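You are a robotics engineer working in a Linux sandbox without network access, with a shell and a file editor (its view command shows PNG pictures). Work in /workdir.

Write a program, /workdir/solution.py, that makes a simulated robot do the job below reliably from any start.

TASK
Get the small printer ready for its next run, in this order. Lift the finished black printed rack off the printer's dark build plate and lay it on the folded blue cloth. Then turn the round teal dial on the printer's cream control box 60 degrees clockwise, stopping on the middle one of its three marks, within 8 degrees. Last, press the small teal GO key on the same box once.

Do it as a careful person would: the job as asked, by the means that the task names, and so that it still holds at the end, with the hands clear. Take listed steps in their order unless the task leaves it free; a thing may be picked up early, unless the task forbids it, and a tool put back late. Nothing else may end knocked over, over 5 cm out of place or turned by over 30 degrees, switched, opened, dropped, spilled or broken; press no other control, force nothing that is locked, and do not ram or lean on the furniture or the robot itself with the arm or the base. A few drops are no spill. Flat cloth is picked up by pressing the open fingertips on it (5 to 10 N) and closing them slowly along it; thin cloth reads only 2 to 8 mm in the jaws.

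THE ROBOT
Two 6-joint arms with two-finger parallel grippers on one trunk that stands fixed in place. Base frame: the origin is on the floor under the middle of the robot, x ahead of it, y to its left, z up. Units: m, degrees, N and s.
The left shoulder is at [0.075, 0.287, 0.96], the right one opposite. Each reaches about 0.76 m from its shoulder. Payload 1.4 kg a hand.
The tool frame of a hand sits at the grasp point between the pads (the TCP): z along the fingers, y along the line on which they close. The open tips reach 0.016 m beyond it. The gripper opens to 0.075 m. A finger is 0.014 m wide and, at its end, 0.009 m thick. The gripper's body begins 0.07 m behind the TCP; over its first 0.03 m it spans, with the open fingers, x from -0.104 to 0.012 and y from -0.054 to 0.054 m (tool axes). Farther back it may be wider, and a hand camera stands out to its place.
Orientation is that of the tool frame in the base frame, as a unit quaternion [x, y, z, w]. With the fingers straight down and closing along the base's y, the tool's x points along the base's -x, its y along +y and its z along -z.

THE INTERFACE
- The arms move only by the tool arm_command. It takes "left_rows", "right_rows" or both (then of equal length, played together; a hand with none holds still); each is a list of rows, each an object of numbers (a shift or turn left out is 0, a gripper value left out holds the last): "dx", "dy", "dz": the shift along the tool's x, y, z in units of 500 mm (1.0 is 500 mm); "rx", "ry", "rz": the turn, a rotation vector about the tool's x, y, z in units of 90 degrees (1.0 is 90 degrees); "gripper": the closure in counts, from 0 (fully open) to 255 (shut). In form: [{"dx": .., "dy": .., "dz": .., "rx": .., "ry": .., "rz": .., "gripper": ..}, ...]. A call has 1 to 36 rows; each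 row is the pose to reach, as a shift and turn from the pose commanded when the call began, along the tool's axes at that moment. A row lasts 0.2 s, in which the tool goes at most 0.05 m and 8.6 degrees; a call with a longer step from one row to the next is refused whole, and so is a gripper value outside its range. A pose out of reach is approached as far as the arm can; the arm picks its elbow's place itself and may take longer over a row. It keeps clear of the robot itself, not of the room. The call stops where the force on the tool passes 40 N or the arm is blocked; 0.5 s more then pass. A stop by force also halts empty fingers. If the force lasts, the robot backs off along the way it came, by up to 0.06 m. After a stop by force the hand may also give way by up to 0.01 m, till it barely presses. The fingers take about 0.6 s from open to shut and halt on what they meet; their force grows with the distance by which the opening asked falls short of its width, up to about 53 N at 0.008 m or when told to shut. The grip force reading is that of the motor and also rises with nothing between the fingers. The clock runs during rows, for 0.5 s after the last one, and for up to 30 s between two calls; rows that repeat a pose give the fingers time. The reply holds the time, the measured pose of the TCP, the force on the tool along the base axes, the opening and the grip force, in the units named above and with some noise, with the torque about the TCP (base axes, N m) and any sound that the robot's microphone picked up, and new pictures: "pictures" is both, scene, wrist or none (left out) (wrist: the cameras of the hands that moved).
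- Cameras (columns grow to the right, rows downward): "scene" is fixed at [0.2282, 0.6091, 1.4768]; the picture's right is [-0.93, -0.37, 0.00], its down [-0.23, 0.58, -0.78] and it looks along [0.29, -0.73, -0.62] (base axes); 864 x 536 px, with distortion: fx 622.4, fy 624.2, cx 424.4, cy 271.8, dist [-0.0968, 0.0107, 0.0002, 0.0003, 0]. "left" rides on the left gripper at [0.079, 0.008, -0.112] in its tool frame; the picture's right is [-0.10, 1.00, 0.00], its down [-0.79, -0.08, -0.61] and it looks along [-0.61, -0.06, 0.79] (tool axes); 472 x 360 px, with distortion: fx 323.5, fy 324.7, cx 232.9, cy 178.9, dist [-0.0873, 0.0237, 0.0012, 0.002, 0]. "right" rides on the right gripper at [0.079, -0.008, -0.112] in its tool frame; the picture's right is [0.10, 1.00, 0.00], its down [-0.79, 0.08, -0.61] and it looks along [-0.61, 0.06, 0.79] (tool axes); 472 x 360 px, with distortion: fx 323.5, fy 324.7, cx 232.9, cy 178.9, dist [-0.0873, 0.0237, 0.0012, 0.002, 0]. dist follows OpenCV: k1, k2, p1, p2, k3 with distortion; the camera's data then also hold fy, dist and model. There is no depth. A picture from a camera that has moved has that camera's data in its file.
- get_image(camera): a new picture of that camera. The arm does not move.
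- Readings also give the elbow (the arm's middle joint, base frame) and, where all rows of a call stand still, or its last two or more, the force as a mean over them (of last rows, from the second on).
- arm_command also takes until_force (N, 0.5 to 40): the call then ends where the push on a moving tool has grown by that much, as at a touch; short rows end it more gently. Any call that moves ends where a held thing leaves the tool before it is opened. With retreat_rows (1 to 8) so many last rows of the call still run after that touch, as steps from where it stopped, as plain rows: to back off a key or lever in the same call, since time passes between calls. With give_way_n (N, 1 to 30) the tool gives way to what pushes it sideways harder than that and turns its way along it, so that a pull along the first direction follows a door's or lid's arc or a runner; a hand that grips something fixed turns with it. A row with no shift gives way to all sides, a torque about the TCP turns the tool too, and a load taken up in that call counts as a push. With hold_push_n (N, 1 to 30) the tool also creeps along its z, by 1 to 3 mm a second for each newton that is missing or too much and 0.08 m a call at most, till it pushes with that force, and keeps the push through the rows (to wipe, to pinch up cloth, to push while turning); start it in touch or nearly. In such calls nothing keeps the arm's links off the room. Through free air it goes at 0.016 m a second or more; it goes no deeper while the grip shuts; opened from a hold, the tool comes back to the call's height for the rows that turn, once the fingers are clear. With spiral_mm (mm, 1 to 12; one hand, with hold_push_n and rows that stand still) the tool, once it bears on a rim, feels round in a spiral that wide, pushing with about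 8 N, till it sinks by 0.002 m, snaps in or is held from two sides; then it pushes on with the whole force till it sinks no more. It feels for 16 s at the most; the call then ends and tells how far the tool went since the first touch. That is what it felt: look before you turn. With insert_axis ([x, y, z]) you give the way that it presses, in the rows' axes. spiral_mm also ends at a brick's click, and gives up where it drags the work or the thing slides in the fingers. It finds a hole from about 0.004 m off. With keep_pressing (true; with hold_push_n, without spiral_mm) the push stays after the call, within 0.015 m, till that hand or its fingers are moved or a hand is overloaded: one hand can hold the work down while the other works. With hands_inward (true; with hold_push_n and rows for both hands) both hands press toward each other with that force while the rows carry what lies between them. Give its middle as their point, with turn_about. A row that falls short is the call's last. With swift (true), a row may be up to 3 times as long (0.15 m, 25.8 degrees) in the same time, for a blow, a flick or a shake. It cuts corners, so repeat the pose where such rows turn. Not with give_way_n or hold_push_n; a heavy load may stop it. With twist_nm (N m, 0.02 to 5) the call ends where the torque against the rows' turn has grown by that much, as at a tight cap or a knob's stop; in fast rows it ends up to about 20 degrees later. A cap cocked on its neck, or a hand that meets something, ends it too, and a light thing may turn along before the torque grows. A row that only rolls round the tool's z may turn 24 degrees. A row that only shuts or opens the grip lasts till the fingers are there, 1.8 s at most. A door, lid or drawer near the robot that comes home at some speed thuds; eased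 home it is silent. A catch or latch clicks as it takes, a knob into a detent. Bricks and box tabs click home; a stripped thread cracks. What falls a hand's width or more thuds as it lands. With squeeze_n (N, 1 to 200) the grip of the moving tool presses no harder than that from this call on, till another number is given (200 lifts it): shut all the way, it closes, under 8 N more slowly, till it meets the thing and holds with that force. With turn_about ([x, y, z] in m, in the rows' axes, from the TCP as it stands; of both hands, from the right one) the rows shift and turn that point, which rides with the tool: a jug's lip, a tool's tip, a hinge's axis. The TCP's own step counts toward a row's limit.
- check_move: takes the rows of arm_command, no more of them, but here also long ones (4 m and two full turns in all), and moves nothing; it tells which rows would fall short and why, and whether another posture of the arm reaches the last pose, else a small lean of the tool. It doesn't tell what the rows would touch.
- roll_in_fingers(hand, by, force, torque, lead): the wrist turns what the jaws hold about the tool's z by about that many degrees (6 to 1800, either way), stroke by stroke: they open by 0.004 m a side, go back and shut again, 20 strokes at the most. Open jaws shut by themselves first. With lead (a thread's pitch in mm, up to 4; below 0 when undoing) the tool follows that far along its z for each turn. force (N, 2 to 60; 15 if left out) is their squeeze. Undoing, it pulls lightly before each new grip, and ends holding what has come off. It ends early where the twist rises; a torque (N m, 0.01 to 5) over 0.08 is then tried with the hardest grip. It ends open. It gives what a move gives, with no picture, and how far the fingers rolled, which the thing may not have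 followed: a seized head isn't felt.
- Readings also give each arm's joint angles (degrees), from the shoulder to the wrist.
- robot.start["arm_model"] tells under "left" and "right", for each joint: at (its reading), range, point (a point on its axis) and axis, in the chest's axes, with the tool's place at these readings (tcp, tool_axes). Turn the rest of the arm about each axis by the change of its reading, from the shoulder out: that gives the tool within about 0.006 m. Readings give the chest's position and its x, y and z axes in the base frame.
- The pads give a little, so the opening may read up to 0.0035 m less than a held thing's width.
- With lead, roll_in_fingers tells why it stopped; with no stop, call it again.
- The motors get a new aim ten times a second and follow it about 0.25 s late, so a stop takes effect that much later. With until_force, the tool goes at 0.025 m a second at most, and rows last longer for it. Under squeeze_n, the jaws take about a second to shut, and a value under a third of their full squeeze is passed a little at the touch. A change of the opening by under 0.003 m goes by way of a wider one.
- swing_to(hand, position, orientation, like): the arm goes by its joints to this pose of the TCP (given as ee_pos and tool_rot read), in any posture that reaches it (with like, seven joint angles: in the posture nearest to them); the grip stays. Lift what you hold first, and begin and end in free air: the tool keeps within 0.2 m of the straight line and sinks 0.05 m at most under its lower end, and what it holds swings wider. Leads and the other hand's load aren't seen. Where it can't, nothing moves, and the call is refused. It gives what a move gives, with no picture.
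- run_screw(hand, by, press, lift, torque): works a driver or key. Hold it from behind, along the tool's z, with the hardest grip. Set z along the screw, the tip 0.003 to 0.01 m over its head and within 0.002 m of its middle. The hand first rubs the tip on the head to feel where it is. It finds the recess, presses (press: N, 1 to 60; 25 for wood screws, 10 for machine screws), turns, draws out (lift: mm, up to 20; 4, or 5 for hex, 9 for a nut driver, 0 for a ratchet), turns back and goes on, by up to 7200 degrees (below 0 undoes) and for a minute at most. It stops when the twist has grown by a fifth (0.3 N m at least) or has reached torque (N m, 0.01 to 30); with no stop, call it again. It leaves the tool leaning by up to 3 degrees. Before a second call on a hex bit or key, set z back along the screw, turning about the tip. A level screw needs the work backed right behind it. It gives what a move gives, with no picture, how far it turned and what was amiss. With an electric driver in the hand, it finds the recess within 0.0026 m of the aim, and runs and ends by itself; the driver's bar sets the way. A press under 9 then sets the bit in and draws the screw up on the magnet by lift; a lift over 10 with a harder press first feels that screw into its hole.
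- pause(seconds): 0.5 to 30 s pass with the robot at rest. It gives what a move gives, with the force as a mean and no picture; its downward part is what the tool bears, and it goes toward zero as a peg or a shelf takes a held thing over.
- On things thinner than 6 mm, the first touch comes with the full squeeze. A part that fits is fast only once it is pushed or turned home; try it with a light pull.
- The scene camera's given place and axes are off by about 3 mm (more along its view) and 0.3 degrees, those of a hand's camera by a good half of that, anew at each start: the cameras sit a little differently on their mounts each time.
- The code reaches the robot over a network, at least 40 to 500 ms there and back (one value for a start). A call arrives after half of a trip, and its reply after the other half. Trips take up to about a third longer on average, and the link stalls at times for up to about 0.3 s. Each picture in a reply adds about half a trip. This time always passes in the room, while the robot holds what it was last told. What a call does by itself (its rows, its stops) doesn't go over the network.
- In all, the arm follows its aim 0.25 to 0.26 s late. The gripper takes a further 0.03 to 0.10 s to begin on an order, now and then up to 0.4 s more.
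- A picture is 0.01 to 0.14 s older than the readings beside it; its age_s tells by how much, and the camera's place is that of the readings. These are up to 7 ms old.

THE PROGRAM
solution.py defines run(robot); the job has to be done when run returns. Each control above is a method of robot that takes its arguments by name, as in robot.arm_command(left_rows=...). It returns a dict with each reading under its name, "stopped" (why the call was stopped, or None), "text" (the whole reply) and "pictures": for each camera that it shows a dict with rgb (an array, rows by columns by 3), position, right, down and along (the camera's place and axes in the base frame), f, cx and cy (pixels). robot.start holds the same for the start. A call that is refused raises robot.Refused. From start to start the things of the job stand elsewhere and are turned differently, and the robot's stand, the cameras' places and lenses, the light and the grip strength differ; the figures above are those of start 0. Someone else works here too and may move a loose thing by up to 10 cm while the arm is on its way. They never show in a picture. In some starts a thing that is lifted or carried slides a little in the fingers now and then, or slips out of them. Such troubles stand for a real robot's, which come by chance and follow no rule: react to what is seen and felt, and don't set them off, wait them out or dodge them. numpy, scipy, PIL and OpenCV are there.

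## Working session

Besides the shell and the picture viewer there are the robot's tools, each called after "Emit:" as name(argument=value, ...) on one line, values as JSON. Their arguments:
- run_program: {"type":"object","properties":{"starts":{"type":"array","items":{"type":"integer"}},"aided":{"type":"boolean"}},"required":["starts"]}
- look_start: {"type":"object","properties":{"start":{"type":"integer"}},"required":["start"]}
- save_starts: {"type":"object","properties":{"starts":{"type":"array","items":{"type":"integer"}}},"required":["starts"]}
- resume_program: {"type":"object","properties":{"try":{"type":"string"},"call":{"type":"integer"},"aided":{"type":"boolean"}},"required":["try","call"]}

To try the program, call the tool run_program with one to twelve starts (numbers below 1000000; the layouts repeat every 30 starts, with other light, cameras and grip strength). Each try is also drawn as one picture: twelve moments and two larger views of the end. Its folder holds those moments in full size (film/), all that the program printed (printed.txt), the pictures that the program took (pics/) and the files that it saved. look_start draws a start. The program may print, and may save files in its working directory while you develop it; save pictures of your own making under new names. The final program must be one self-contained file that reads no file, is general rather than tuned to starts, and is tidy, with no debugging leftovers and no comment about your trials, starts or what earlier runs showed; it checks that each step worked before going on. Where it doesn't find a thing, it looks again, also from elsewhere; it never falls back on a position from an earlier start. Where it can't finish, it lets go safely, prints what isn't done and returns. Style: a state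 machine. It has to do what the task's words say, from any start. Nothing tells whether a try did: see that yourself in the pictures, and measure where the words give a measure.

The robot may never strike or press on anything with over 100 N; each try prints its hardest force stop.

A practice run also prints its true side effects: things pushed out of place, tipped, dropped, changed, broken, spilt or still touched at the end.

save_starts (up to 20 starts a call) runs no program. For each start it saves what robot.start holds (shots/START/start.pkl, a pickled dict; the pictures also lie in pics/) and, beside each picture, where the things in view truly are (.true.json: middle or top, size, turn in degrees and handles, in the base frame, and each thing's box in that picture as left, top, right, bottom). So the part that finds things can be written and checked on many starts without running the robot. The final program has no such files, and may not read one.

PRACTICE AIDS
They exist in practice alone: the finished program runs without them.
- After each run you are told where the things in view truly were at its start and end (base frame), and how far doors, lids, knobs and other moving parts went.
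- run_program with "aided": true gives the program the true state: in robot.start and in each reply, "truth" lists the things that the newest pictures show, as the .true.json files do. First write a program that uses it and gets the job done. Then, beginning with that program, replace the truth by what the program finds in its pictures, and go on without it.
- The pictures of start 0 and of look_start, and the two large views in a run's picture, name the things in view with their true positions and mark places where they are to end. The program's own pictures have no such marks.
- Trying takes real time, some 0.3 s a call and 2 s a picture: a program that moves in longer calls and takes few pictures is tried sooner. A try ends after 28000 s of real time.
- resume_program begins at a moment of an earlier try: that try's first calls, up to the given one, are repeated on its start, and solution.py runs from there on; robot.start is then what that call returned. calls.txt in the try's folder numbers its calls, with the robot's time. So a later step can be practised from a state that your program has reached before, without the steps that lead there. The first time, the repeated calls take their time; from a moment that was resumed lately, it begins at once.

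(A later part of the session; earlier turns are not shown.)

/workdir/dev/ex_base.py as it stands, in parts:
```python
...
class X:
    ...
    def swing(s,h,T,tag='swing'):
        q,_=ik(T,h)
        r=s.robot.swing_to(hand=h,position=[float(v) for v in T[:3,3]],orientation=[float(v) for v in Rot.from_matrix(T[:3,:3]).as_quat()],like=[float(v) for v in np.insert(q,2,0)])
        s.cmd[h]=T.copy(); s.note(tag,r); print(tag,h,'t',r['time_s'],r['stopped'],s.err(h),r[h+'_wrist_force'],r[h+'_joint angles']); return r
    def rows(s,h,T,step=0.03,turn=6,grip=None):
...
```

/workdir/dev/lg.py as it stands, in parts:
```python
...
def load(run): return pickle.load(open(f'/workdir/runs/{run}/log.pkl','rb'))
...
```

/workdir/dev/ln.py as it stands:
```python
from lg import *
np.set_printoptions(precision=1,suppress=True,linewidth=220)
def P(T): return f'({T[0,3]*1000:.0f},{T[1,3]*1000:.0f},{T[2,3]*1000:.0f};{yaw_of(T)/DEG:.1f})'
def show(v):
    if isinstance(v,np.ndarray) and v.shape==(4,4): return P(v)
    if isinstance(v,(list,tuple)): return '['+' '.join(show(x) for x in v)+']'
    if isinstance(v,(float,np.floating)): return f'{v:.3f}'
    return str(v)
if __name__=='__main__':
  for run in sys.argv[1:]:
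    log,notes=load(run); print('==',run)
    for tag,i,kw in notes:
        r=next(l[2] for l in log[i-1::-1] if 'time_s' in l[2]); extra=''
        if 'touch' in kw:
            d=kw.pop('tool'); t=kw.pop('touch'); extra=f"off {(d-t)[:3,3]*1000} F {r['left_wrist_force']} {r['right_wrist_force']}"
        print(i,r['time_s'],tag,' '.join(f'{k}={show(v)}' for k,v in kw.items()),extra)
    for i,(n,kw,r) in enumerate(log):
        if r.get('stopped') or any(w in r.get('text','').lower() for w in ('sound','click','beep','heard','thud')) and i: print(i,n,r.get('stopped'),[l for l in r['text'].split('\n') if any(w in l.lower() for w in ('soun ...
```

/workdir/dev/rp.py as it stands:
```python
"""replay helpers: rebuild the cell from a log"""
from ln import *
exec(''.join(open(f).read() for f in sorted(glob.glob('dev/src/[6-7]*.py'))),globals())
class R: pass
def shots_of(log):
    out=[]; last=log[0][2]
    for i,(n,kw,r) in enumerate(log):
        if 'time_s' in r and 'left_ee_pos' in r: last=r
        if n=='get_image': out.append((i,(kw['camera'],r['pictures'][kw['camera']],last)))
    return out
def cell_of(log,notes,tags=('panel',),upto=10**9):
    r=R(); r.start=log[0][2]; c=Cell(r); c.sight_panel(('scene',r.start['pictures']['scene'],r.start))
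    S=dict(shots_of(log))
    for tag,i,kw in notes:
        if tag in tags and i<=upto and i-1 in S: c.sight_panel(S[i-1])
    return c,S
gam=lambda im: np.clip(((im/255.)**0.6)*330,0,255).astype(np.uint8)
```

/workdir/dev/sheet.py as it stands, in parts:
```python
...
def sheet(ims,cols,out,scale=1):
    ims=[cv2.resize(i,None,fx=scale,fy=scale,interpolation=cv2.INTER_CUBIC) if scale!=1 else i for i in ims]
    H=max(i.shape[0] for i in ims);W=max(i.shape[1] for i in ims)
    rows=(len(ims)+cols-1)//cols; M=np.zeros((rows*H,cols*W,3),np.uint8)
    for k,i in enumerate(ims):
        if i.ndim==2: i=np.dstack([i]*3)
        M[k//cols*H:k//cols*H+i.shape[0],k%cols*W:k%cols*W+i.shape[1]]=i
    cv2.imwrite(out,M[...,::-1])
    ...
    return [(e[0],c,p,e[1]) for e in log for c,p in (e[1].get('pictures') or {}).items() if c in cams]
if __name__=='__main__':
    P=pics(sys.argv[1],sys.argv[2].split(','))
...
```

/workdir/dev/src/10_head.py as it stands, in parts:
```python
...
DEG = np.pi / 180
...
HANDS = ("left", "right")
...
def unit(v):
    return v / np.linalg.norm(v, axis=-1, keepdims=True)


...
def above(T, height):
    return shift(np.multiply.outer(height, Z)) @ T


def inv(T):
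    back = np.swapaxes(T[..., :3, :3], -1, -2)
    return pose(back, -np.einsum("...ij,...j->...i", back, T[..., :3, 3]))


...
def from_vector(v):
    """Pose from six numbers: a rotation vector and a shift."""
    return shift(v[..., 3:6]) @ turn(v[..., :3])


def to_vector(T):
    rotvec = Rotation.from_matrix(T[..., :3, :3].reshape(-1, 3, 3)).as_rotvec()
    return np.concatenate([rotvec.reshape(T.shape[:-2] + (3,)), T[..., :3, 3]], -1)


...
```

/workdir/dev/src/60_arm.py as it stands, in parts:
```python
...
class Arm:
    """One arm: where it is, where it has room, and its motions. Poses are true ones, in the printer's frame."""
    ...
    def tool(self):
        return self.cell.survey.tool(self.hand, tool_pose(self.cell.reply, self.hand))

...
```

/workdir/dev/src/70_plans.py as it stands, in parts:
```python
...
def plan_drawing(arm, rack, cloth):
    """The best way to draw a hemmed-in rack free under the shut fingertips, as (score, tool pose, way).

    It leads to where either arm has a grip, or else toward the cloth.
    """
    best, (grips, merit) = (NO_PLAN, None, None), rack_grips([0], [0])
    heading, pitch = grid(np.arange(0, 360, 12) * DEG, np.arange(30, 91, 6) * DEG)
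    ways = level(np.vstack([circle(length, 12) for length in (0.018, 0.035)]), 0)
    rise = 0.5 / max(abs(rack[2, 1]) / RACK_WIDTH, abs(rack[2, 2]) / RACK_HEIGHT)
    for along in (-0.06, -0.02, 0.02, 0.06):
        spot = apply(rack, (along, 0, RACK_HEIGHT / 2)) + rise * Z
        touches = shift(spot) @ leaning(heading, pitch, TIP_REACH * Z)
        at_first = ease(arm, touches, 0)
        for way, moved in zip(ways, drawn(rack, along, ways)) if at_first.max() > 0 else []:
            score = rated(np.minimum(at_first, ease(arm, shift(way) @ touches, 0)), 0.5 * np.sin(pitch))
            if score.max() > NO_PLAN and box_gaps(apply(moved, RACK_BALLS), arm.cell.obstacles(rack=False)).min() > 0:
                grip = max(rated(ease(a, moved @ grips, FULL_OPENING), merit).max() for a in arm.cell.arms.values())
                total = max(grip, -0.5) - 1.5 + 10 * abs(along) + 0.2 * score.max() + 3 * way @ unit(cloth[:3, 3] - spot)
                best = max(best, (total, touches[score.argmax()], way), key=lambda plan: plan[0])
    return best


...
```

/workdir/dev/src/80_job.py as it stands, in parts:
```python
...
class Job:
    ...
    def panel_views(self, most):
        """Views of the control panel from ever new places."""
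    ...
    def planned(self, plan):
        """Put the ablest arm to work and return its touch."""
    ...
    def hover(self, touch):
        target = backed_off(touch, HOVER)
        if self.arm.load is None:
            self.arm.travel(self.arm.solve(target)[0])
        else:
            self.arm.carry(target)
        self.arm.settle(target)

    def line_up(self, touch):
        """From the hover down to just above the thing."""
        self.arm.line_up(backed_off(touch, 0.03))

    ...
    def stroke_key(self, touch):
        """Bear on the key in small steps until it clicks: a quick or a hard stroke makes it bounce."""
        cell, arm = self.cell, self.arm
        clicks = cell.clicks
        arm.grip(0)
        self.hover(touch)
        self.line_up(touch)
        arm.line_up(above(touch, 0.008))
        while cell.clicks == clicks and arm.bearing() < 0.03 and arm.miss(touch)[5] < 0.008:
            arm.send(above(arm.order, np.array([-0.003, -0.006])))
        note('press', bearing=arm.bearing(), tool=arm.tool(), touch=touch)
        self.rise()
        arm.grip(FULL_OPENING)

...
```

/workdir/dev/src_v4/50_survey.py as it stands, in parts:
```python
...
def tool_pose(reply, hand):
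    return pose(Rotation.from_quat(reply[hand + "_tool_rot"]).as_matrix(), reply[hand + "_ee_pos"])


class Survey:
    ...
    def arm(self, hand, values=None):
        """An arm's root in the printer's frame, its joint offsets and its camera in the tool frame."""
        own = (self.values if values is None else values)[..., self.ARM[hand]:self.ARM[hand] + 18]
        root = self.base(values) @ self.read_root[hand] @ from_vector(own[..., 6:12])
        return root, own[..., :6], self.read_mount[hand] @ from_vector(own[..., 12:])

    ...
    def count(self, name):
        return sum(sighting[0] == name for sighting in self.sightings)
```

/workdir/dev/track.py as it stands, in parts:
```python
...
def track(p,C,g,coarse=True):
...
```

View /workdir/runs/040_start118/film.png

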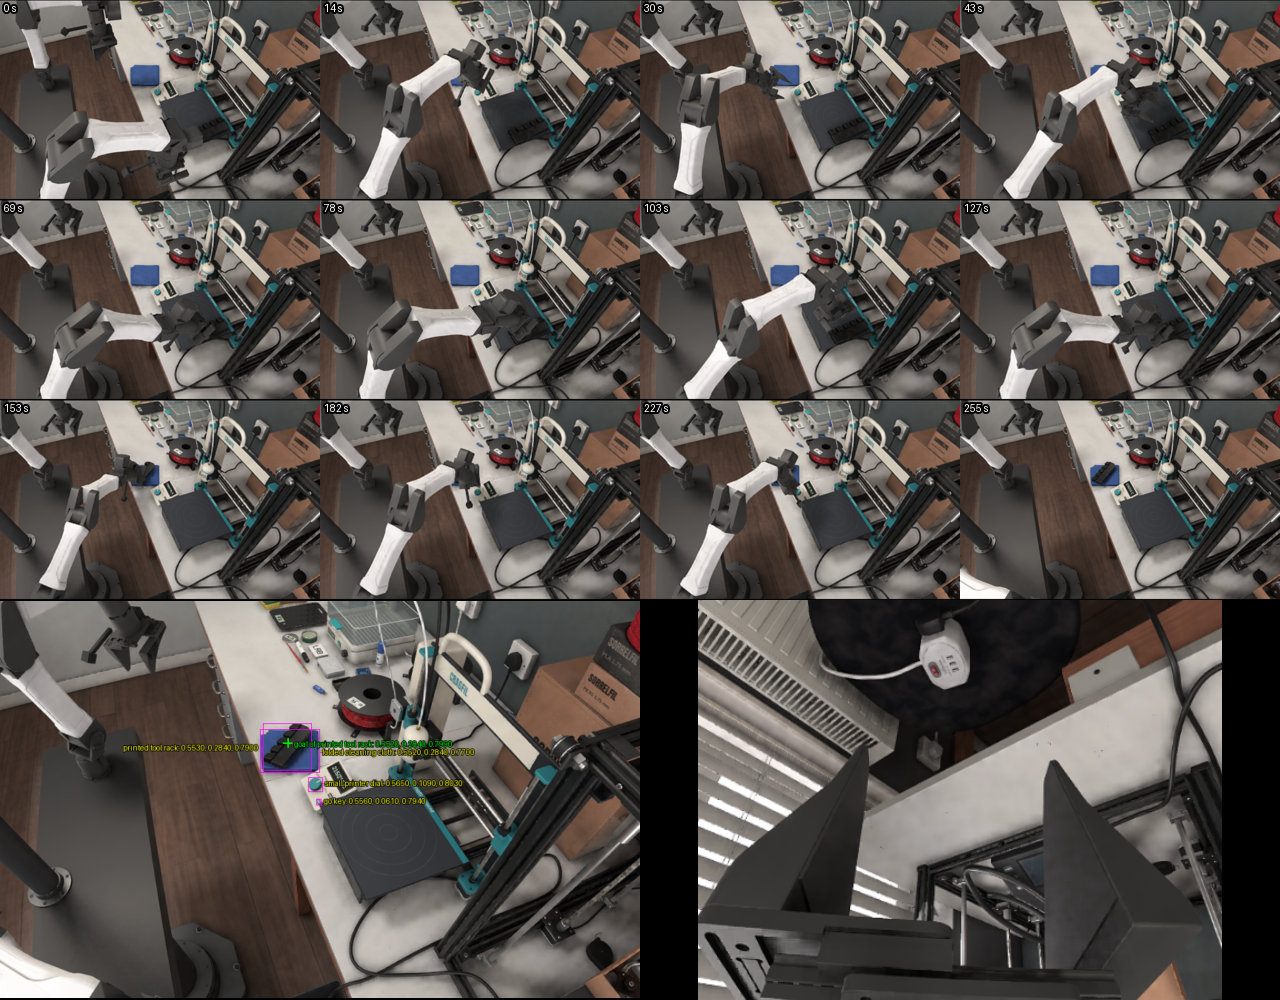

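```bash
cd /workdir; cat > dev/t23.py <<'E'
from rp import *
def trace(run,show=True):
    log,notes=load(run)
    ps=[(i,kw) for t,i,kw in notes if t=='press' and 'height' not in kw]
    if not ps: return
    i1,kw=ps[0]; touch=kw['touch']
    c,S=cell_of(log,notes,('panel','pointer'),upto=i1)
    order={h:tool_pose(log[0][2],h) for h in HANDS}; rows_out=[]
    for i,(name,k,r) in enumerate(log[:i1+1]):
        for h in HANDS:
            rows=k.get(h+'_rows')
            if rows:
                order[h]=order[h]@from_vector(np.array([rows[-1].get(x,0) for x in ('rx','ry','rz','dx','dy','dz')])*np.repeat([90*DEG,0.5],3))
                if r['stopped']: order[h]=tool_pose(r,h)
                T=c.survey.tool(h,tool_pose(r,h)); O=c.survey.tool(h,order[h])
                if i>i1-16 and np.linalg.norm((T-touch)[:3,3])<0.07:
                    rows_out.append((i,len(rows),(T-touch)[:3,3]*1000,(O-touch)[:3,3]*1000,np.degrees(to_vector(T@inv(touch))[:3]),r[h+'_wrist_force'],r.get('heard')))
    if show:
        print('==',run,'tool z axis',touch[:3,2]*100)
        for x in rows_out: print(*x)
    return rows_out
if __name__=='__main__':
    for run in sys.argv[1:]: trace(run)
E
python dev/t23.py 040_start118 040_start109 040_start91 040_start97 034_start88
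```

```text
== 040_start118 tool z axis [ 32.1  34.2 -88.3]
118 13 [-15.5  -1.3  52.8] [-17.2   0.1  46.8] [ 0.5 -0.  -0.5] [-6.9, -5.8, 0.0] None
119 2 [-17.4   1.1  46.5] [-18.8   1.5  40.8] [ 0.1 -0.1  0. ] [6.7, 4.5, 1.3] None
120 4 [-14.5  -0.3  25.7] [-12.    1.5  22. ] [-0.5  0.3  0.2] [-8.5, -6.1, 0.8] None
121 2 [-9.1  3.1 29.5] [-7.9  1.9 24.4] [ 0.2 -0.4  0.2] [-11.9, -8.8, -0.6] None
122 2 [-9.7  1.  26.5] [-9.1 -1.1 22.9] [-0.   0.1  0. ] [2.0, 2.5, 0.0] None
123 4 [-1.  -1.2  7.4] [ 1.1 -1.1  2.7] [-0.3  0.2 -0.1] [-7.1, -5.6, -0.1] None
124 2 [2.5 1.7 9. ] [2.  0.2 3.1] [ 0.1 -0.3 -0.1] [-9.8, -7.1, 0.0] None
125 2 [-1.9 -0.3  1. ] [-0.6 -1.4  1.9] [-0.3  0.5 -0.1] [4.9, 5.2, 1.0] click, click
126 2 [-1.7 -0.8  1.6] [ 1.2 -1.   8.7] [-0.3  0.7 -0.1] [-4.7, -4.1, -0.6] None
127 2 [-0.7 -0.2  3.6] [ 2.8 -0.1 14.8] [-0.2  0.3 -0. ] [0.4, 0.9, -1.2] None
128 2 [-0.3 -0.9  5.3] [ 3.4  0.2 19.1] [-0.3  0.1  0.4] [3.3, 3.9, -2.4] None
129 6 [-14.4  -1.7  44.4] [-17.3  -1.1  52.3] [-0.3  0.3  0.5] [7.2, 4.8, 0.0] None
== 040_start109 tool z axis [ 34.2   0.  -94. ]
94 22 [-16.2   0.3  47.8] [-17.1  -0.1  46.8] [ 0.2 -0.2 -0.2] [5.8, 5.9, 0.5] None
95 4 [-10.9   0.9  33.3] [-10.2  -0.1  28. ] [ 0.2 -0.4 -0.1] [-7.3, -5.5, 0.6] None
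96 2 [-10.8   0.3  27.1] [-9.5 -1.1 22.7] [-0.2  0.  -0. ] [-5.0, -4.1, 0.3] None
97 4 [-1.  -1.8  7.8] [ 0.7 -1.1  2.5] [-0.3  0.2 -0.3] [-6.7, -5.1, 0.5] None
98 2 [1.2 0.3 6.5] [1.8 0.6 2.5] [ 0.2 -0.2  0. ] [-4.5, -3.7, -0.2] None
99 2 [2.3 1.7 4.5] [ 1.8  0.4 -3.5] [ 0.3 -0.4 -0. ] [-0.8, -1.8, 1.4] None
100 2 [2.8 2.7 1.3] [ 1.8  0.3 -9.5] [ 0.5 -0.6  0. ] [5.0, 4.8, 2.0] click
101 8 [-14.5  -0.1  38.1] [-14.8   2.8  48.1] [-0.1  0.3 -0.1] [3.8, 3.5, -0.5] None
== 040_start91 tool z axis [ 34.2   0.  -94. ]
86 16 [-18.    1.   40.1] [-16.5   2.   46.9] [ 0.5  0.9 -0.2] [5.7, 1.6, -0.8] None
87 2 [-16.3   2.5  46. ] [-15.1   3.   53.7] [ 0.1 -0.1 -0. ] [5.3, 2.4, -0.2] None
88 4 [-10.    1.5  39. ] [-8.3  2.2 34.9] [-0.2 -1.1  0.1] [-7.9, -3.9, 0.8] None
89 2 [-9.9  1.2 27.4] [-8.1  1.9 24. ] [ 0.  -0.1  0.1] [-2.1, -1.4, 1.4] None
90 4 [-0.7 -0.   6.4] [2.  0.8 3.7] [-0.   0.4  0.2] [-5.0, -3.0, 0.8] None
91 2 [ 1.5 -0.3  2.4] [ 2.   0.8 -2.3] [-0.  -0.   0.2] [-5.6, -3.2, 0.7] None
92 2 [ 2.1 -0.1  0.4] [ 1.9  0.7 -8.3] [-0.1 -0.   0.2] [-1.7, -1.6, 2.3] None
93 2 [ 2.7 -0.2 -0.5] [  1.8   0.6 -14.3] [-0.1 -0.1  0.2] [-0.9, -0.7, 4.5] click
94 8 [-13.8   1.8  39. ] [-14.3   1.6  46.5] [0.  0.4 0.1] [2.1, 1.1, -1.2] None
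== 040_start97 tool z axis [ 34.2   0.  -94. ]
98 2 [-19.2  21.2  55. ] [-18.3  20.   62.5] [ -0.6 -22.   11.1] [3.4, 1.8, -1.1] None
99 6 [-17.    1.3  51.1] [-16.7   2.2  46.8] [-0.  -0.7  0.4] [-3.2, -2.6, -0.6] None
100 2 [-15.8   1.3  47.4] [-16.5   3.2  42.4] [ 0.2  0.1 -0.3] [-5.8, -4.4, -0.8] None
101 2 [-17.2   2.6  45.1] [-17.4   4.1  41.7] [ 0.1  0.5 -0.3] [8.0, 4.6, 0.8] None
102 4 [-13.4   2.5  27.1] [-10.7   3.4  22.9] [ 0.2  0.8 -0.1] [-5.0, -3.4, 0.3] None
103 2 [-6.9  0.7 28.1] [-7.3  2.4 23.7] [-0.4 -0.4 -0.2] [0.1, -1.1, 1.5] None
104 2 [-11.2   2.3  20.9] [-10.4   3.2  23.6] [-0.   0.5  0.1] [4.7, 0.5, 0.3] None
105 2 [-11.7   1.8  24. ] [-9.2  2.4 30.6] [0.1 0.5 0. ] [-4.5, -2.0, -1.3] None
106 2 [-9.9  1.9 26.8] [-7.5  2.1 34.5] [-0.   0.2  0.1] [-5.2, -2.8, -3.4] None
107 4 [ 1.5 -1.  19.4] [ 2.6  1.  14.3] [-0.3 -0.7  0.1] [-13.4, -7.5, 0.2] None
108 2 [ 1.5 -0.4 11.4] [1.2 2.4 2.6] [-0.2 -0.6  0.1] [7.4, 2.9, 1.3] None
109 2 [0.3 0.6 5.8] [-0.2  3.1 -1.2] [0.2 0.2 0.1] [-1.8, -0.3, 0.7] None
110 2 [ 0.6 -0.4  2.2] [-0.2  3.1 -7.2] [0.  0.  0.1] [-2.4, -1.0, 2.2] None
111 2 [1.3 0.  0.5] [ -0.3   3.  -13.2] [ 0.1 -0.1  0.1] [-0.7, -0.2, 3.0] click
112 8 [-15.5   1.7  38.8] [-15.7   1.9  47.5] [ 0.2  0.4 -0.2] [8.7, 5.1, -0.8] None
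== 034_start88 tool z axis [ 32.1  34.2 -88.3]
86 13 [-15.3  -0.9  53.9] [-17.5   0.4  47.4] [ 0.6 -0.3 -0.4] [2.0, 1.3, 0.0] None
87 2 [-17.3   0.4  48. ] [-19.7   1.7  41. ] [ 0.1 -0.1  0. ] [4.1, 2.4, 0.5] None
88 4 [-14.1  -0.4  27.2] [-12.9   1.7  22.1] [-0.6  0.4  0.1] [-7.8, -5.4, -0.1] None
89 2 [-9.7  2.1 26.2] [-9.5  2.4 23.5] [-0.1 -0.2  0.3] [-11.7, -9.6, -1.1] None
90 2 [-11.8   0.6  21.8] [-10.5   0.7  25.9] [-0.4  0.5  0.4] [-6.9, -4.9, 0.2] None
91 2 [-12.3   0.4  24.6] [-9.5  0.4 32.7] [-0.5  0.6  0.1] [-3.5, -2.8, -1.7] None
92 2 [-11.4   0.2  27.1] [-7.9  0.4 36.7] [ 0.1 -0.1  0.2] [11.5, 10.4, -1.7] None
93 4 [ 0.5  1.1 21.5] [ 2.3  0.3 16.4] [ 0.8 -1.  -0.5] [-6.7, -4.5, -0.3] None
94 2 [1.4 1.6 9.2] [ 1.2 -0.5  3.3] [ 0.2 -0.2  0.2] [-12.0, -8.2, -0.1] None
95 2 [ 0.1 -0.   6.8] [-0.7 -1.8  2.5] [0.  0.2 0.3] [-2.6, -0.8, 1.1] None
96 2 [0.4 0.2 4.9] [-0.7 -1.8 -3.5] [-0.   0.1  0.2] [1.1, 1.0, 1.8] None
97 2 [0.4 0.  1.3] [-0.7 -1.9 -9.5] [0.1 0.  0.1] [1.8, 1.9, 2.7] click
98 8 [-14.8  -0.4  40. ] [-16.5   0.2  48.4] [-0.2  0.4  0.4] [6.8, 5.8, -0.9] None
```

```bash
cd /workdir; cat > dev/t24.py <<'E'
from t23 import *
import os
out=[]
for d in sorted(glob.glob('runs/0[1234]*_start*')):
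    run=os.path.basename(d)
    if int(run[:3])<18 or not os.path.exists(d+'/log.pkl'): continue
    try: rows=trace(run,False)
    except Exception as e: print(run,'err',e); continue
    if not rows: continue
    # the last 4-row glide before the stroke
    g=[k for k,x in enumerate(rows[:-1]) if x[1] in (3,4,5)]
    if not g: continue
    g=g[-1]; click=[k for k,x in enumerate(rows) if x[6]]
    nclick=sum(str(x[6]).count('click') for x in rows)
    print(run,'after glide',rows[g][2],'order',rows[g][3],'then z',np.array([x[2][2] for x in rows[g+1:-1]]),'at click',rows[click[0]][2] if click else None,nclick,flush=True)
E
timeout 560 python dev/t24.py
```

```text
020_start16 after glide [-1.3  0.1  9.8] order [-2.8 -1.8  1.8] then z [4.1 1.3] at click [-0.1 -0.3  1.3] 1
020_start17 after glide [ 2.3 -0.3 13. ] order [ 1.2 -1.2  5.3] then z [ 5.8  1.7 -0.5] at click [ 1.8 -0.4 -0.5] 1
020_start19 after glide [ 1.2  2.6 12.6] order [-0.3  1.   3.2] then z [ 3.9  5.7  2.8 -0.1] at click [ 1.4  1.6 -0.1] 1
020_start24 after glide [0.8 0.7 8.1] order [-0.3  0.9 -1.2] then z [ 1.7 -0.4] at click [ 1.6 -0.  -0.4] 1
020_start28 after glide [ 0.   1.2 11.3] order [-4.   3.6  6.3] then z [2.6 2.9 8.2 7.9 7.9 3.3 0.2] at click [3.5 3.5 0.2] 1
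020_start39 after glide [ 0.9 -0.8  7.3] order [-1.2 -1.3 -1. ] then z [4.3 2.3 1.4 2.6 7.8 7.9 5.9 5.7 3.1 1.1] at click [ 5.1 -1.7  1.1] 1
021_start40 after glide [ 0.7 -0.6  9.6] order [-1.2  1.2  1.1] then z [2.8 0.4] at click [ 0.8 -0.   0.4] 1
021_start41 after glide [ 3.7  0.1 19.2] order [0.7 2.2 8.1] then z [ 4.7  0.8 -1.4] at click [ 0.4  1.1 -1.4] 1
021_start42 after glide [ 2.6 -0.4 16.7] order [ 0.5 -0.2  6.4] then z [3.1 4.1 7.8 7.5 4.4 3.2] at click [ 2.9 -1.6  3.2] 1
021_start43 after glide [ 1.7 -1.1  8.9] order [-0.3  1.7  2.5] then z [ 6.2  3.2 -1.9] at click [ 1.   1.4 -1.9] 1
021_start48 after glide [ 1.4 -1.2 11.3] order [-1.4 -0.1  3.1] then z [7.9 5.3 5.1 6.8 6.9 2.3 0.8] at click [ 2.  -0.2  0.8] 1
021_start50 after glide [ 0.7 -0.9  9.4] order [-1.7 -0.5 -0.1] then z [5.2 4.1 1.2] at click [ 1.  -0.5  1.2] 1
021_start51 after glide [ 0.5 -0.1 11.7] order [-0.9  0.4  3.6] then z [ 4.5  5.8  4.8  1.1 -0.5] at click [ 2.3 -1.  -0.5] 1
028_start44 after glide [-0.6 -0.2  7.6] order [-2.4 -1.6 -0.5] then z [ 3.4 -0.6] at click [ 1.2  0.3 -0.6] 1
028_start45 after glide [-0.5 -0.8  8.1] order [-2.4 -1.9 -2.3] then z [3.  1.4] at click [-0.1 -0.7  1.4] 1
028_start49 after glide [ 0.5  1.7 10.8] order [-1.9  0.4  3.2] then z [2.6 5.  7.2 6.9 3.9 1.9] at click [2.8 2.1 1.9] 1
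028_start52 after glide [ 4.7 -1.2 14.8] order [ 1.6 -0.9  5.2] then z [ 5.2  0.2 -2. ] at click [-0.6  0.7 -2. ] 1
028_start53 after glide [ 0.9 -0.4  9.5] order [-1.   0.3  2.2] then z [4.2 1.9] at click [ 1.7 -0.2  1.9] 1
028_start55 after glide [0.7 0.3 7.4] order [-0.4  3.1 -2.4] then z [ 1.  -0.7] at click [ 1.7  0.2 -0.7] 1
028_start56 after glide [ 4.4 -3.  26.1] order [ 4.1 -0.6 18.1] then z [5.7 2.7 0.2] at click [1.5 0.4 0.2] 1
028_start57 after glide [ 0.5 -0.5  8.8] order [-1.2  0.8 -0.7] then z [2.5 0.7] at click [ 1.  -0.5  0.7] 1
028_start58 after glide [ 2.5  2.5 17.7] order [ 1.4  5.6 15.7] then z [15.3  6.9  4.1 -1.6 -2.9] at click [ 0.5  0.5 -2.9] 1
028_start59 after glide [ 2.2  0.6 12. ] order [-0.6 -0.1  4.9] then z [ 6.8  3.3 -1.2] at click [ 1.   0.4 -1.2] 1
029_start26 after glide [1.3 0.3 8.6] order [-1.2  5.2 -0.6] then z [1.7 0.2] at click [ 1.7 -0.2  0.2] 1
030_start18 after glide [-4.   1.5  7.7] order [-0.6  0.5  6. ] then z [10.2  9.   6.8  5.3 -0.1 -1.5] at click [ 1.5 -0.9 -1.5] 1
030_start22 after glide [-3.5 -0.6  8. ] order [-0.7  0.7  5.7] then z [ 9.8 10.   7.   3.6  0.3] at click [ 0.2 -0.9  0.3] 1
030_start26 after glide [-0.1 -1.3  8.1] order [ 1.5 -2.5  4.1] then z [5.6 2.7 1.1] at click [ 4.4 -3.3  1.1] 1
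031_start12 after glide [-2.2  0.4  6.5] order [2.2 1.1 2.1] then z [7.2 7.3 7.4 7.5 2.6 0.7] at click [2.6 0.1 0.7] 1
031_start20 after glide [ 0.7 -0.7 19.8] order [ 2.7  0.2 16.2] then z [8.8 5.4 3.2 1.4] at click [ 3.2 -0.3  1.4] 1
031_start23 after glide [ 1.7 -0.   9.5] order [2.4 3.1 7.1] then z [5.8 2.5 1.2] at click [ 5.7 -0.2  1.2] 1
031_start29 after glide [-0.5 -1.4  7.5] order [ 1.3 -1.4  5.5] then z [7.9 4.9 2.4] at click [ 4.  -1.4  2.4] 1
031_start8 after glide [-0.4 -0.4  7.9] order [ 1.9 -1.   4.8] then z [ 4.6  1.3 -0.6] at click [ 2.8 -2.2 -0.6] 1
032_start13 after glide [-1.2  0.3  7.9] order [ 2.3 -0.1  4.9] then z [ 3.5  1.  -0.9] at click [ 3.1 -1.4 -0.9] 1
032_start21 after glide [1.7 0.7 8.5] order [ 4.2 -0.5  5.5] then z [ 7.3  3.9  1.6 -0. ] at click [ 4.3 -1.2 -0. ] 1
032_start25 after glide [-1.1  0.8  7.7] order [0.9 1.5 4.6] then z [8.3 9.2 4.4 2.5 4.9 8.8 8.  8.5 6.8 2.3 1.1] at click [ 6.4 -2.3  1.1] 1
032_start27 after glide [-0.1  0.2  6.9] order [1.8 0.6 2.1] then z [2.7 2.3 0.8] at click [ 4.7 -0.9  0.8] 1
033_start18 after glide [-1.6 -1.1  6.6] order [2.1 0.6 3.9] then z [ 7.8  7.6  4.9  5.3  5.5  4.3  0.8 -0.7] at click [ 2.8 -0.2 -0.7] 1
033_start26 after glide [-0.1 -0.6  9.5] order [ 1.8 -1.   4.5] then z [5.4 2.3 0.8] at click [ 3.9 -2.1  0.8] 1
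033_start36 after glide [-3.7  0.9  3.4] order [-1.1  1.5 -1.3] then z [ 7.   6.1  2.6  0.2 -1.6] at click [ 2.9 -0.4 -1.6] 1
034_start65 after glide [-2.7  0.4  2.4] order [-1.6  0.8 -1.2] then z [5.4 3.3 1.4] at click [ 2.  -0.   1.4] 1
034_start66 after glide [-0.8  0.4  7.5] order [2.5 1.6 3.9] then z [ 4.7  1.8 -0.6] at click [ 4.6 -1.3 -0.6] 1
034_start71 after glide [-0.1 -0.7  6.7] order [2.2 0.5 2.4] then z [5.1 2.3 0.9] at click [ 3.7 -1.4  0.9] 1
034_start75 after glide [ 1.8 -0.1 12.2] order [0.7 6.1 3.5] then z [5.  4.  7.4 7.7 2.  0.2] at click [ 1.8 -0.6  0.2] 1
034_start76 after glide [ 1.  -0.9 18.7] order [ 2.   0.9 14.4] then z [11.2  7.4  4.6  1.7  0.7] at click [2.  0.7 0.7] 1
034_start77 after glide [-4.7  1.7  5.6] order [-1.5  0.6  2.5] then z [8.4 8.5 7.4 3.9 1.7 0.3] at click [ 2.5 -0.3  0.3] 1
034_start79 after glide [-1.6 -1.6  8.1] order [ 0.4 -2.1  3.5] then z [7.7 3.4 3.  3.3 6.1 9.6 9.7 6.4 4.3 1.6] at click [4.8 3.6 1.6] 1
034_start88 after glide [ 0.5  1.1 21.5] order [ 2.3  0.3 16.4] then z [9.2 6.8 4.9 1.3] at click [0.4 0.  1.3] 1
038_start11 after glide [ 0.8  0.3 20.8] order [ 4.   2.5 16.3] then z [10.9  7.3  3.6  0.8 -0. ] at click [ 2.6 -0.3 -0. ] 1
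038_start14 after glide [ 2.2 -0.9  9.4] order [2.1 0.3 3.5] then z [ 7.4  1.5  6.1  3.3 -1.  -2.5] at click [ 0.7 -0.1 -2.5] 1
038_start24 after glide [-2.5 -0.2  6.6] order [-0.6  0.1  3.4] then z [8.7 8.4 6.  3.4 0.6] at click [ 0.1 -0.1  0.6] 1
038_start3 after glide [ 1.  -0.9  9.6] order [ 3.  -0.   6.5] then z [ 8.5  4.8  1.7 -0.1] at click [ 4.9  0.3 -0.1] 1
038_start30 after glide [-2.1 -0.1 21.1] order [ 0.3  0.5 15.6] then z [ 9.2  1.7  2.9  2.8  9.6 10.9  5.6  2.4  1.6] at click [ 2.4 -0.7  1.6] 1
038_start4 after glide [-2.9  0.8  7.5] order [1.1 1.6 3.6] then z [7.8 3.8 2.3 0.4] at click [ 6.1 -1.3  0.4] 1
040_start109 after glide [-1.  -1.8  7.8] order [ 0.7 -1.1  2.5] then z [6.5 4.5 1.3] at click [2.8 2.7 1.3] 1
040_start118 after glide [-1.  -1.2  7.4] order [ 1.1 -1.1  2.7] then z [9.  1.  1.6 3.6 5.3] at click [-1.9 -0.3  1. ] 2
040_start91 after glide [-0.7 -0.   6.4] order [2.  0.8 3.7] then z [ 2.4  0.4 -0.5] at click [ 2.7 -0.2 -0.5] 1
040_start92 after glide [-0.7 -0.  18.8] order [ 2.2  1.5 16.4] then z [ 9.   8.7  7.9  2.5  0.9 -0.2] at click [ 1.9  0.8 -0.2] 1
040_start97 after glide [ 1.5 -1.  19.4] order [ 2.6  1.  14.3] then z [11.4  5.8  2.2  0.5] at click [1.3 0.  0.5] 1
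040_start99 after glide [-0.8  0.4 10.2] order [ 0.2 -0.2  5.8] then z [ 8.5  1.9  0.4 -1. ] at click [ 2.6 -0.7 -1. ] 1
```

```bash
cd /workdir; python - <<'E'
p='dev/src/80_job.py'; s=open(p).read()
def rep(a,b):
    global s
    assert s.count(a)==1,(a,s.count(a))
    s=s.replace(a,b)
rep("""        self.hover(touch)
        self.line_up(touch)
        arm.line_up(above(touch, 0.008))
""","""        self.hover(touch)
        arm.line_up(above(touch, 0.018))        # well clear: a joint that turns back makes the hand jump
""")
open(p,'w').write(s)
p='dev/src/70_plans.py'; s=open(p).read()
rep("""                total = max(grip, -0.5) - 1.5 + 10 * abs(along) + 0.2 * score.max() + 3 * way @ unit(cloth[:3, 3] - spot)
""","""                onward = way @ unit(cloth[:3, 3] - spot)
                total = max(grip, -0.5) - 1.5 + 10 * abs(along) + 0.2 * score.max() + 3 * onward
""")
open(p,'w').write(s)
E
cat > dev/xk6.py <<'E'

def experiment(job):
    cell=job.cell
    send=Arm.send; track=[]
    def send2(self,orders,grip=None):
        send(self,orders,grip)
        if 'touch' in job.__dict__: track.append(((self.tool()-job.touch)[:3,3]*1000,str(cell.reply.get('heard')).count('click'),len(orders)))
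    Arm.send=send2
    views=job.panel_views(30)
    for k in range(8):
        next(views)
        job.touch=job.planned(plan_key); track.clear()
        job.stroke_key(job.touch)
        low=[t for t in track if np.linalg.norm(t[0])<32]
        print(job.arm.hand,'clicks',sum(t[1] for t in track),'z',np.array([t[0][2] for t in low]).round().astype(int).tolist(),'at',[t[0] for t in track if t[1]])
E
grep -n "" runs/040_start118/calls.txt | sed -n 110,118p; python dev/mkres.py 040_start118 114 dev/xk6.py
```

```text
110:110 211.3 s arm_command
111:111 212.6 s pause
112:112 212.9 s get_image
113:113 215.1 s arm_command
114:114 216.3 s pause
115:115 216.6 s get_image
116:116 218.7 s arm_command
117:117 222.4 s arm_command
118:118 225.7 s arm_command
```

Emit:
resume_program(try="040_start118", call=114)

```text
start 118: the program ran to its end; ended at 418 s after 130 calls; force stops 0; side effects: none; picture: runs/041_start118/film.png
truly, at the start (base frame, m): printed tool rack middle [0.675, -0.196, 0.86], turned 4.0 degrees; folded cleaning cloth middle [0.552, 0.284, 0.77], turned -110.0 degrees; small printer dial middle [0.565, 0.109, 0.803], turned to 0.0 degrees (shut 0.0, open 120.0); go key middle [0.556, 0.061, 0.794], slid to -0.0 (shut 0.0, open 0.002); large printer cord middle [0.64, -0.339, 0.717]; slate build plate middle [0.658, -0.111, 0.849], turned -90.0 degrees; small printer bed middle [0.657, -0.106, 0.837], slid to 0.0 (shut 0.0, open 0.17); small printer type key middle [0.586, 0.059, 0.805], slid to -0.0 (shut 0.0, open 0.002); large printer type key middle [0.703, -0.556, 0.813], slid to -0.0 (shut 0.0, open 0.002); home key middle [0.721, -0.556, 0.822], slid to -0.0 (shut 0.0, open 0.002); large printer power switch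 middle [0.75, -0.523, 0.801], turned to -12.0 degrees (shut -12.0, open 12.0)
truly, at the end (base frame, m): printed tool rack middle [0.554, 0.284, 0.79], turned 40.0 degrees; folded cleaning cloth middle [0.552, 0.284, 0.77], turned -110.0 degrees; small printer dial middle [0.565, 0.109, 0.803], turned to 60.0 degrees (shut 0.0, open 120.0); go key middle [0.556, 0.061, 0.794], slid to -0.0 (shut 0.0, open 0.002); small printer type key middle [0.586, 0.059, 0.805], slid to -0.0 (shut 0.0, open 0.002); small printer bed middle [0.657, -0.106, 0.837], slid to 0.0001 (shut 0.0, open 0.17); slate build plate middle [0.658, -0.111, 0.849], turned -90.0 degrees; small printer head middle [0.758, -0.006, 0.984], slid to 0.0 (shut -0.015, open 0.21); small printer power switch middle [0.802, 0.113, 0.85], turned to 12.0 degrees (shut -12.0, open 12.0); small printer beam middle [0.778, -0.048, 0.986], slid to 0.0 (shut -0.08, open 0.08); small printer feed tube middle [0.75, 0.123, 1.117]; curved print scrap middle [0.898, -0.024, 0.762], turned -90.0 degrees; crimson pla spool middle [0.835, 0.35, 0.81], turned -70.0 degrees; small printer spool turntable middle [0.835, 0.35, 0.778], turned to -0.0 degrees (shut 0.0, open 360.0); small printer head cable middle [0.789, 0.054, 1.186]; large printer cord middle [0.64, -0.339, 0.717]
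truly, parts that move: small printer dial turns from 0 (shut) to 120 (open) degrees: 0 at the start, 0 to 60.1 on the way, 60 at the end; go key slides from 0 (shut) to 2 (open) mm: -0 at the start, -0 to 2 on the way, -0 at the end; small printer bed slides from 0 (shut) to 170 (open) mm: 0 at the start, 0 to 0.1 on the way, 0.1 at the end; small printer type key slides from 0 (shut) to 2 (open) mm: -0 at the start, -0 to -0 on the way, -0 at the end; large printer type key slides from 0 (shut) to 2 (open) mm: -0 at the start, -0 to -0 on the way, -0 at the end; home key slides from 0 (shut) to 2 (open) mm: -0 at the start, -0 to -0 on the way, -0 at the end; large printer power switch turns from -12 (shut) to 12 (open) degrees: -12 at the start, -12 to -12 on the way, -12 at the end; small printer head slides from -15 (shut) to 210 (open) mm: 0 at the start, 0 to 0 on the way, 0 at the end
right clicks 1 z [29, 23, 15, 10, 5, 1] at [array([ 1.5, -0.8,  0.7])]
right clicks 1 z [30, 19, 20, 13, 17, 13, 6, 5, 3, 0] at [array([2.2, 1. , 0.4])]
right clicks 2 z [32, 17, 12, 6, 2, 1] at [array([1.7, 0.5, 1. ]), array([-13.7,  -0.5,  39.7])]
right clicks 1 z [15, 17, 16, 8, 3, 1] at [array([2.5, 1.4, 1.1])]
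right clicks 2 z [20, 16, 16, 9, 2, 1] at [array([1.9, 0.5, 1.2]), array([-14.5,  -4.3,  34.1])]
right clicks 1 z [19, 16, 11, 5, 2] at [array([3.6, 0.7, 2.1])]
right clicks 1 z [16, 18, 6, 15, 15, 15, 9, 8, 4, 2] at [array([2.9, 2.5, 2.1])]
right clicks 2 z [31, 21, 20, 12, 9, 2, 1] at [array([1.6, 0. , 0.9]), array([-15.1,  -4.6,  34.4])]
```

```bash
cd /workdir; tail -n 30 dev/xk3.py dev/xk4.py dev/xk5.py dev/xkb.py | cut -c1-200; cat > dev/t25.py <<'E'
from rp import *
run=sys.argv[1]; log,notes=load(run); S=shots_of(log)
print([(i,r.get('heard')) for i,(n,k,r) in enumerate(log) if r.get('heard')]); print([i for i,s in S])
sheet([gam(s[1]['rgb'].astype(float)) for i,s in S if s[0]!='scene'][:8],4,'dev/z.png',0.75)
i=[i for i,(n,k,r) in enumerate(log) if r.get('heard')][3]
print(log[i][2]['text']); print(log[i][1])
E
python dev/t25.py 041_start118
```

```text
==> dev/xk3.py <==
def experiment(job):
    cell,arm,tip,push=tools(job)
    touch=plan_key(arm)[1]
    print('pitch',np.degrees(np.arcsin(-(inv(PANEL)@touch)[2,2])), 'q',arm.solve(touch)[0]/DEG)
    def st(tag):
        r=cell.reply; tr=r.get('truth'); tr=tr.get('things',tr) if isinstance(tr,dict) else tr
        now=[t.get('now') for t in (tr or []) if isinstance(t,dict) and t.get('name')=='go key']
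        print(tag,tip(),r[HAND+'_wrist_force'],now,r.get('heard') or '')
    job.rise(0.03); job.line_up(touch)
    arm.glide(above(touch,0.008),pace=0.2); arm.settle(above(touch,0.008)); st('r')
    for k in range(9): push([0.4],pictures='wrist'); st(f'{0.4*k+0.4:.1f}')
    for k in range(12): push([-0.4],pictures='wrist'); st(f'{3.6-0.4*k-0.4:.1f}')
    job.rise()

==> dev/xk4.py <==
def key_touch(heading,pitch):
    heading,pitch=np.array([heading*DEG]),np.array([pitch*DEG])
    lowest_edge = np.outer(np.clip(np.cos(pitch) / 0.25, -1, 1), TIP_HALF_WIDTH * X) + TIP_REACH * Z
    return (PANEL @ shift(GO_KEY) @ leaning(heading, pitch, lowest_edge))[0]
def experiment(job):
    cell,arm,tip,push=tools(job)
    arm.grip(0)
    opts=[(h,p) for h in range(-180,180,15) for p in (45,55,65,75,85) if ease(arm,key_touch(h,p)[None],0)[0]>0.3]
    print(opts)
    rng=np.random.default_rng(0); job.rise(0.04)
    for k in rng.permutation(len(opts))[:N]:
        touch=key_touch(*opts[k]); s=f'{opts[k]} bend {arm.solve(touch)[0][2]/DEG:.0f}'
        job.hover(touch)
        for rep in range(3):
            job.line_up(touch)
            arm.glide(above(touch,0.008),pace=0.2); arm.settle(above(touch,0.008))
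            s+=f' | {tip()}'+(' PRE' if cell.reply.get('heard') else '')
            try: push(ROWS)
            except Trouble: s+=' STOP'
            s+=f" n={str(cell.reply.get('heard')).count('click')}"
            job.rise(0.03); s+=' POST' if cell.reply.get('heard') else ''
        print(s)

==> dev/xk5.py <==
def experiment(job):
    cell,arm,tip,push=tools(job)
    arm.grip(0); job.rise(0.04)
    n=lambda: str(cell.reply.get('heard')).count('click')
    for o in OPTS:
        touch=key_touch(*o)
        if ease(arm,touch[None],0)[0]<=0: print(o,'no'); continue
        s=f'{o} bend {arm.solve(touch)[0][2]/DEG:.0f}'
        job.hover(touch)
        for style in STYLES:
          s+=f' | {style}:'
          for rep in range(REPS):
            job.line_up(touch)
            arm.glide(above(touch,0.008),pace=0.2); arm.settle(above(touch,0.008))
            s+=' '+('PRE' if n() else '')
            try:
                if style=='tap': push([1,2.5,4,4,0,-3]); s+=str(n())
                if style=='old':
                    for k in range(8):
                        arm.send(above(arm.order, np.array([-0.003, -0.006])))
                        if n(): break
                    s+=str(n())
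                if style=='step':
                    for k in range(8):
                        push([0.4,0.8])
                        if n(): break
                    s+=str(n())
            except Trouble: s+='STOP'
            job.rise(0.03); s+='+'*n()
        print(s)

==> dev/xkb.py <==
def tools(job):
    cell=job.cell; arm=job.arm=cell.arms[HAND]
    def tip(): return (apply(inv(PANEL)@arm.tool(),[0.007,0,0.016])-GO_KEY)*1000
    def push(forces,K4=15,**kw):
        q=arm.joints(); root=cell.survey.arm(arm.hand)[0]
        p=lambda q: apply(root@forward(q),[[0.007,0,0.016]])[...,0,:]
        J=(p(q+1e-5*np.eye(6))-p(q))/1e-5
        dq=-(J@PANEL[:3,2])/np.array([80,80,80,K4,10,10])
        R=cell.survey.read_root[arm.hand]; q0=inverse(inv(R)@arm.order)
        arm.send(R@forward(q0+np.outer(forces,dq)),**kw)
    return cell,arm,tip,push
[(16, 'click'), (34, 'click'), (48, 'click'), (49, 'click'), (63, 'click'), (79, 'click'), (80, 'click'), (93, 'click'), (112, 'click'), (128, 'click'), (129, 'click')]
[3, 21, 39, 53, 68, 84, 98, 117]
time_s: 289.5
left_ee_pos: [0.2186, 0.4589, 1.0151]
left_tool_rot: [-0.379, 0.915, 0.054, 0.13]
left_wrist_force: [0.6, 0.9, 0.3]
left_ft_torque: [0.0, 0.0, 0.03]
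left_opening: 0.0751
left_grasp_force: 0.2
left_joint angles: [-45.0, -15.1, 0.0, 109.0, 69.9, 90.0, 0.0]
left_elbow: [0.0269, 0.2659, 1.2142]
right_ee_pos: [0.5349, 0.0692, 0.8565]
right_tool_rot: [0.703, -0.658, -0.017, -0.27]
right_wrist_force: [5.9, 3.9, -0.7]
right_ft_torque: [0.03, -0.01, 0.03]
right_opening: 0.0001
right_grasp_force: 45.0
right_joint angles: [39.6, 59.5, 0.0, 47.7, 41.8, 84.4, -52.6]
right_elbow: [0.2539, -0.1425, 1.0936]
right joints allow a turn about the tool's z of: [170.0, -60.0]
chest position: [0.0, -0.0, 0.96]
chest axes: [[1.0, 0.0, 0.0], [0.0, 1.0, 0.0], [0.0, 0.0, 1.0]]
heard: click
{'right_rows': [{'rx': 0.00030782480587744014, 'ry': -0.00016732572405336017, 'rz': 0.00016681255199789635, 'dx': -0.002664182996485298, 'dy': -0.0007250099594897641, 'dz': -0.0056982899812412224}, {'rx': 0.0010257722630958232, 'ry': -0.0005577391632865451, 'rz': 0.000556277238577142, 'dx': -0.008881259715748824, 'dy': -0.0024181110079639634, 'dz': -0.018993816504921934}, {'rx': 0.0020506075521955227, 'ry': -0.001115431687377242, 'rz': 0.0011132560473393564, 'dx': -0.017764382461308514, 'dy': -0.00484032728290984, 'dz': -0.03798623865352324}, {'rx': 0.0030744842639785354, 'ry': -0.0016730648934290945, 'rz': 0.001670937383913902, 'dx': -0.026649259821332927, 'dy': -0.007266504112714678, 'dz': -0.05697733448373643}, {'rx': 0.004097381196614032, 'ry': -0.0022306261520011698, 'rz': 0.002229322470862229, 'dx': -0.03553580861099637, 'dy': -0.00969653390005698, 'dz': -0.07596715561195222}, {'rx': 0.005119277388253231, 'ry': -0.0027881027905637093, 'rz': 0.0027884127071295325, 'dx': -0.04442396597559739, 'dy': -0.012130338978267874, 'dz': -0.09495574040007704}, {'rx': 0.00583399367317285, 'ry': -0.003178278790406958, 'rz': 0.003180199273968923, 'dx': -0.050646614670295964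, 'dy': -0.01383623561299041, 'dz': -0.10824702399679065}, {'rx': 0.006140151988564408, 'ry': -0.0033454820184729522, 'rz': 0.003348209596318265, 'dx': -0.053313686072284705, 'dy': -0.01456786673843169, 'dz': -0.11394311609826813}]}
```

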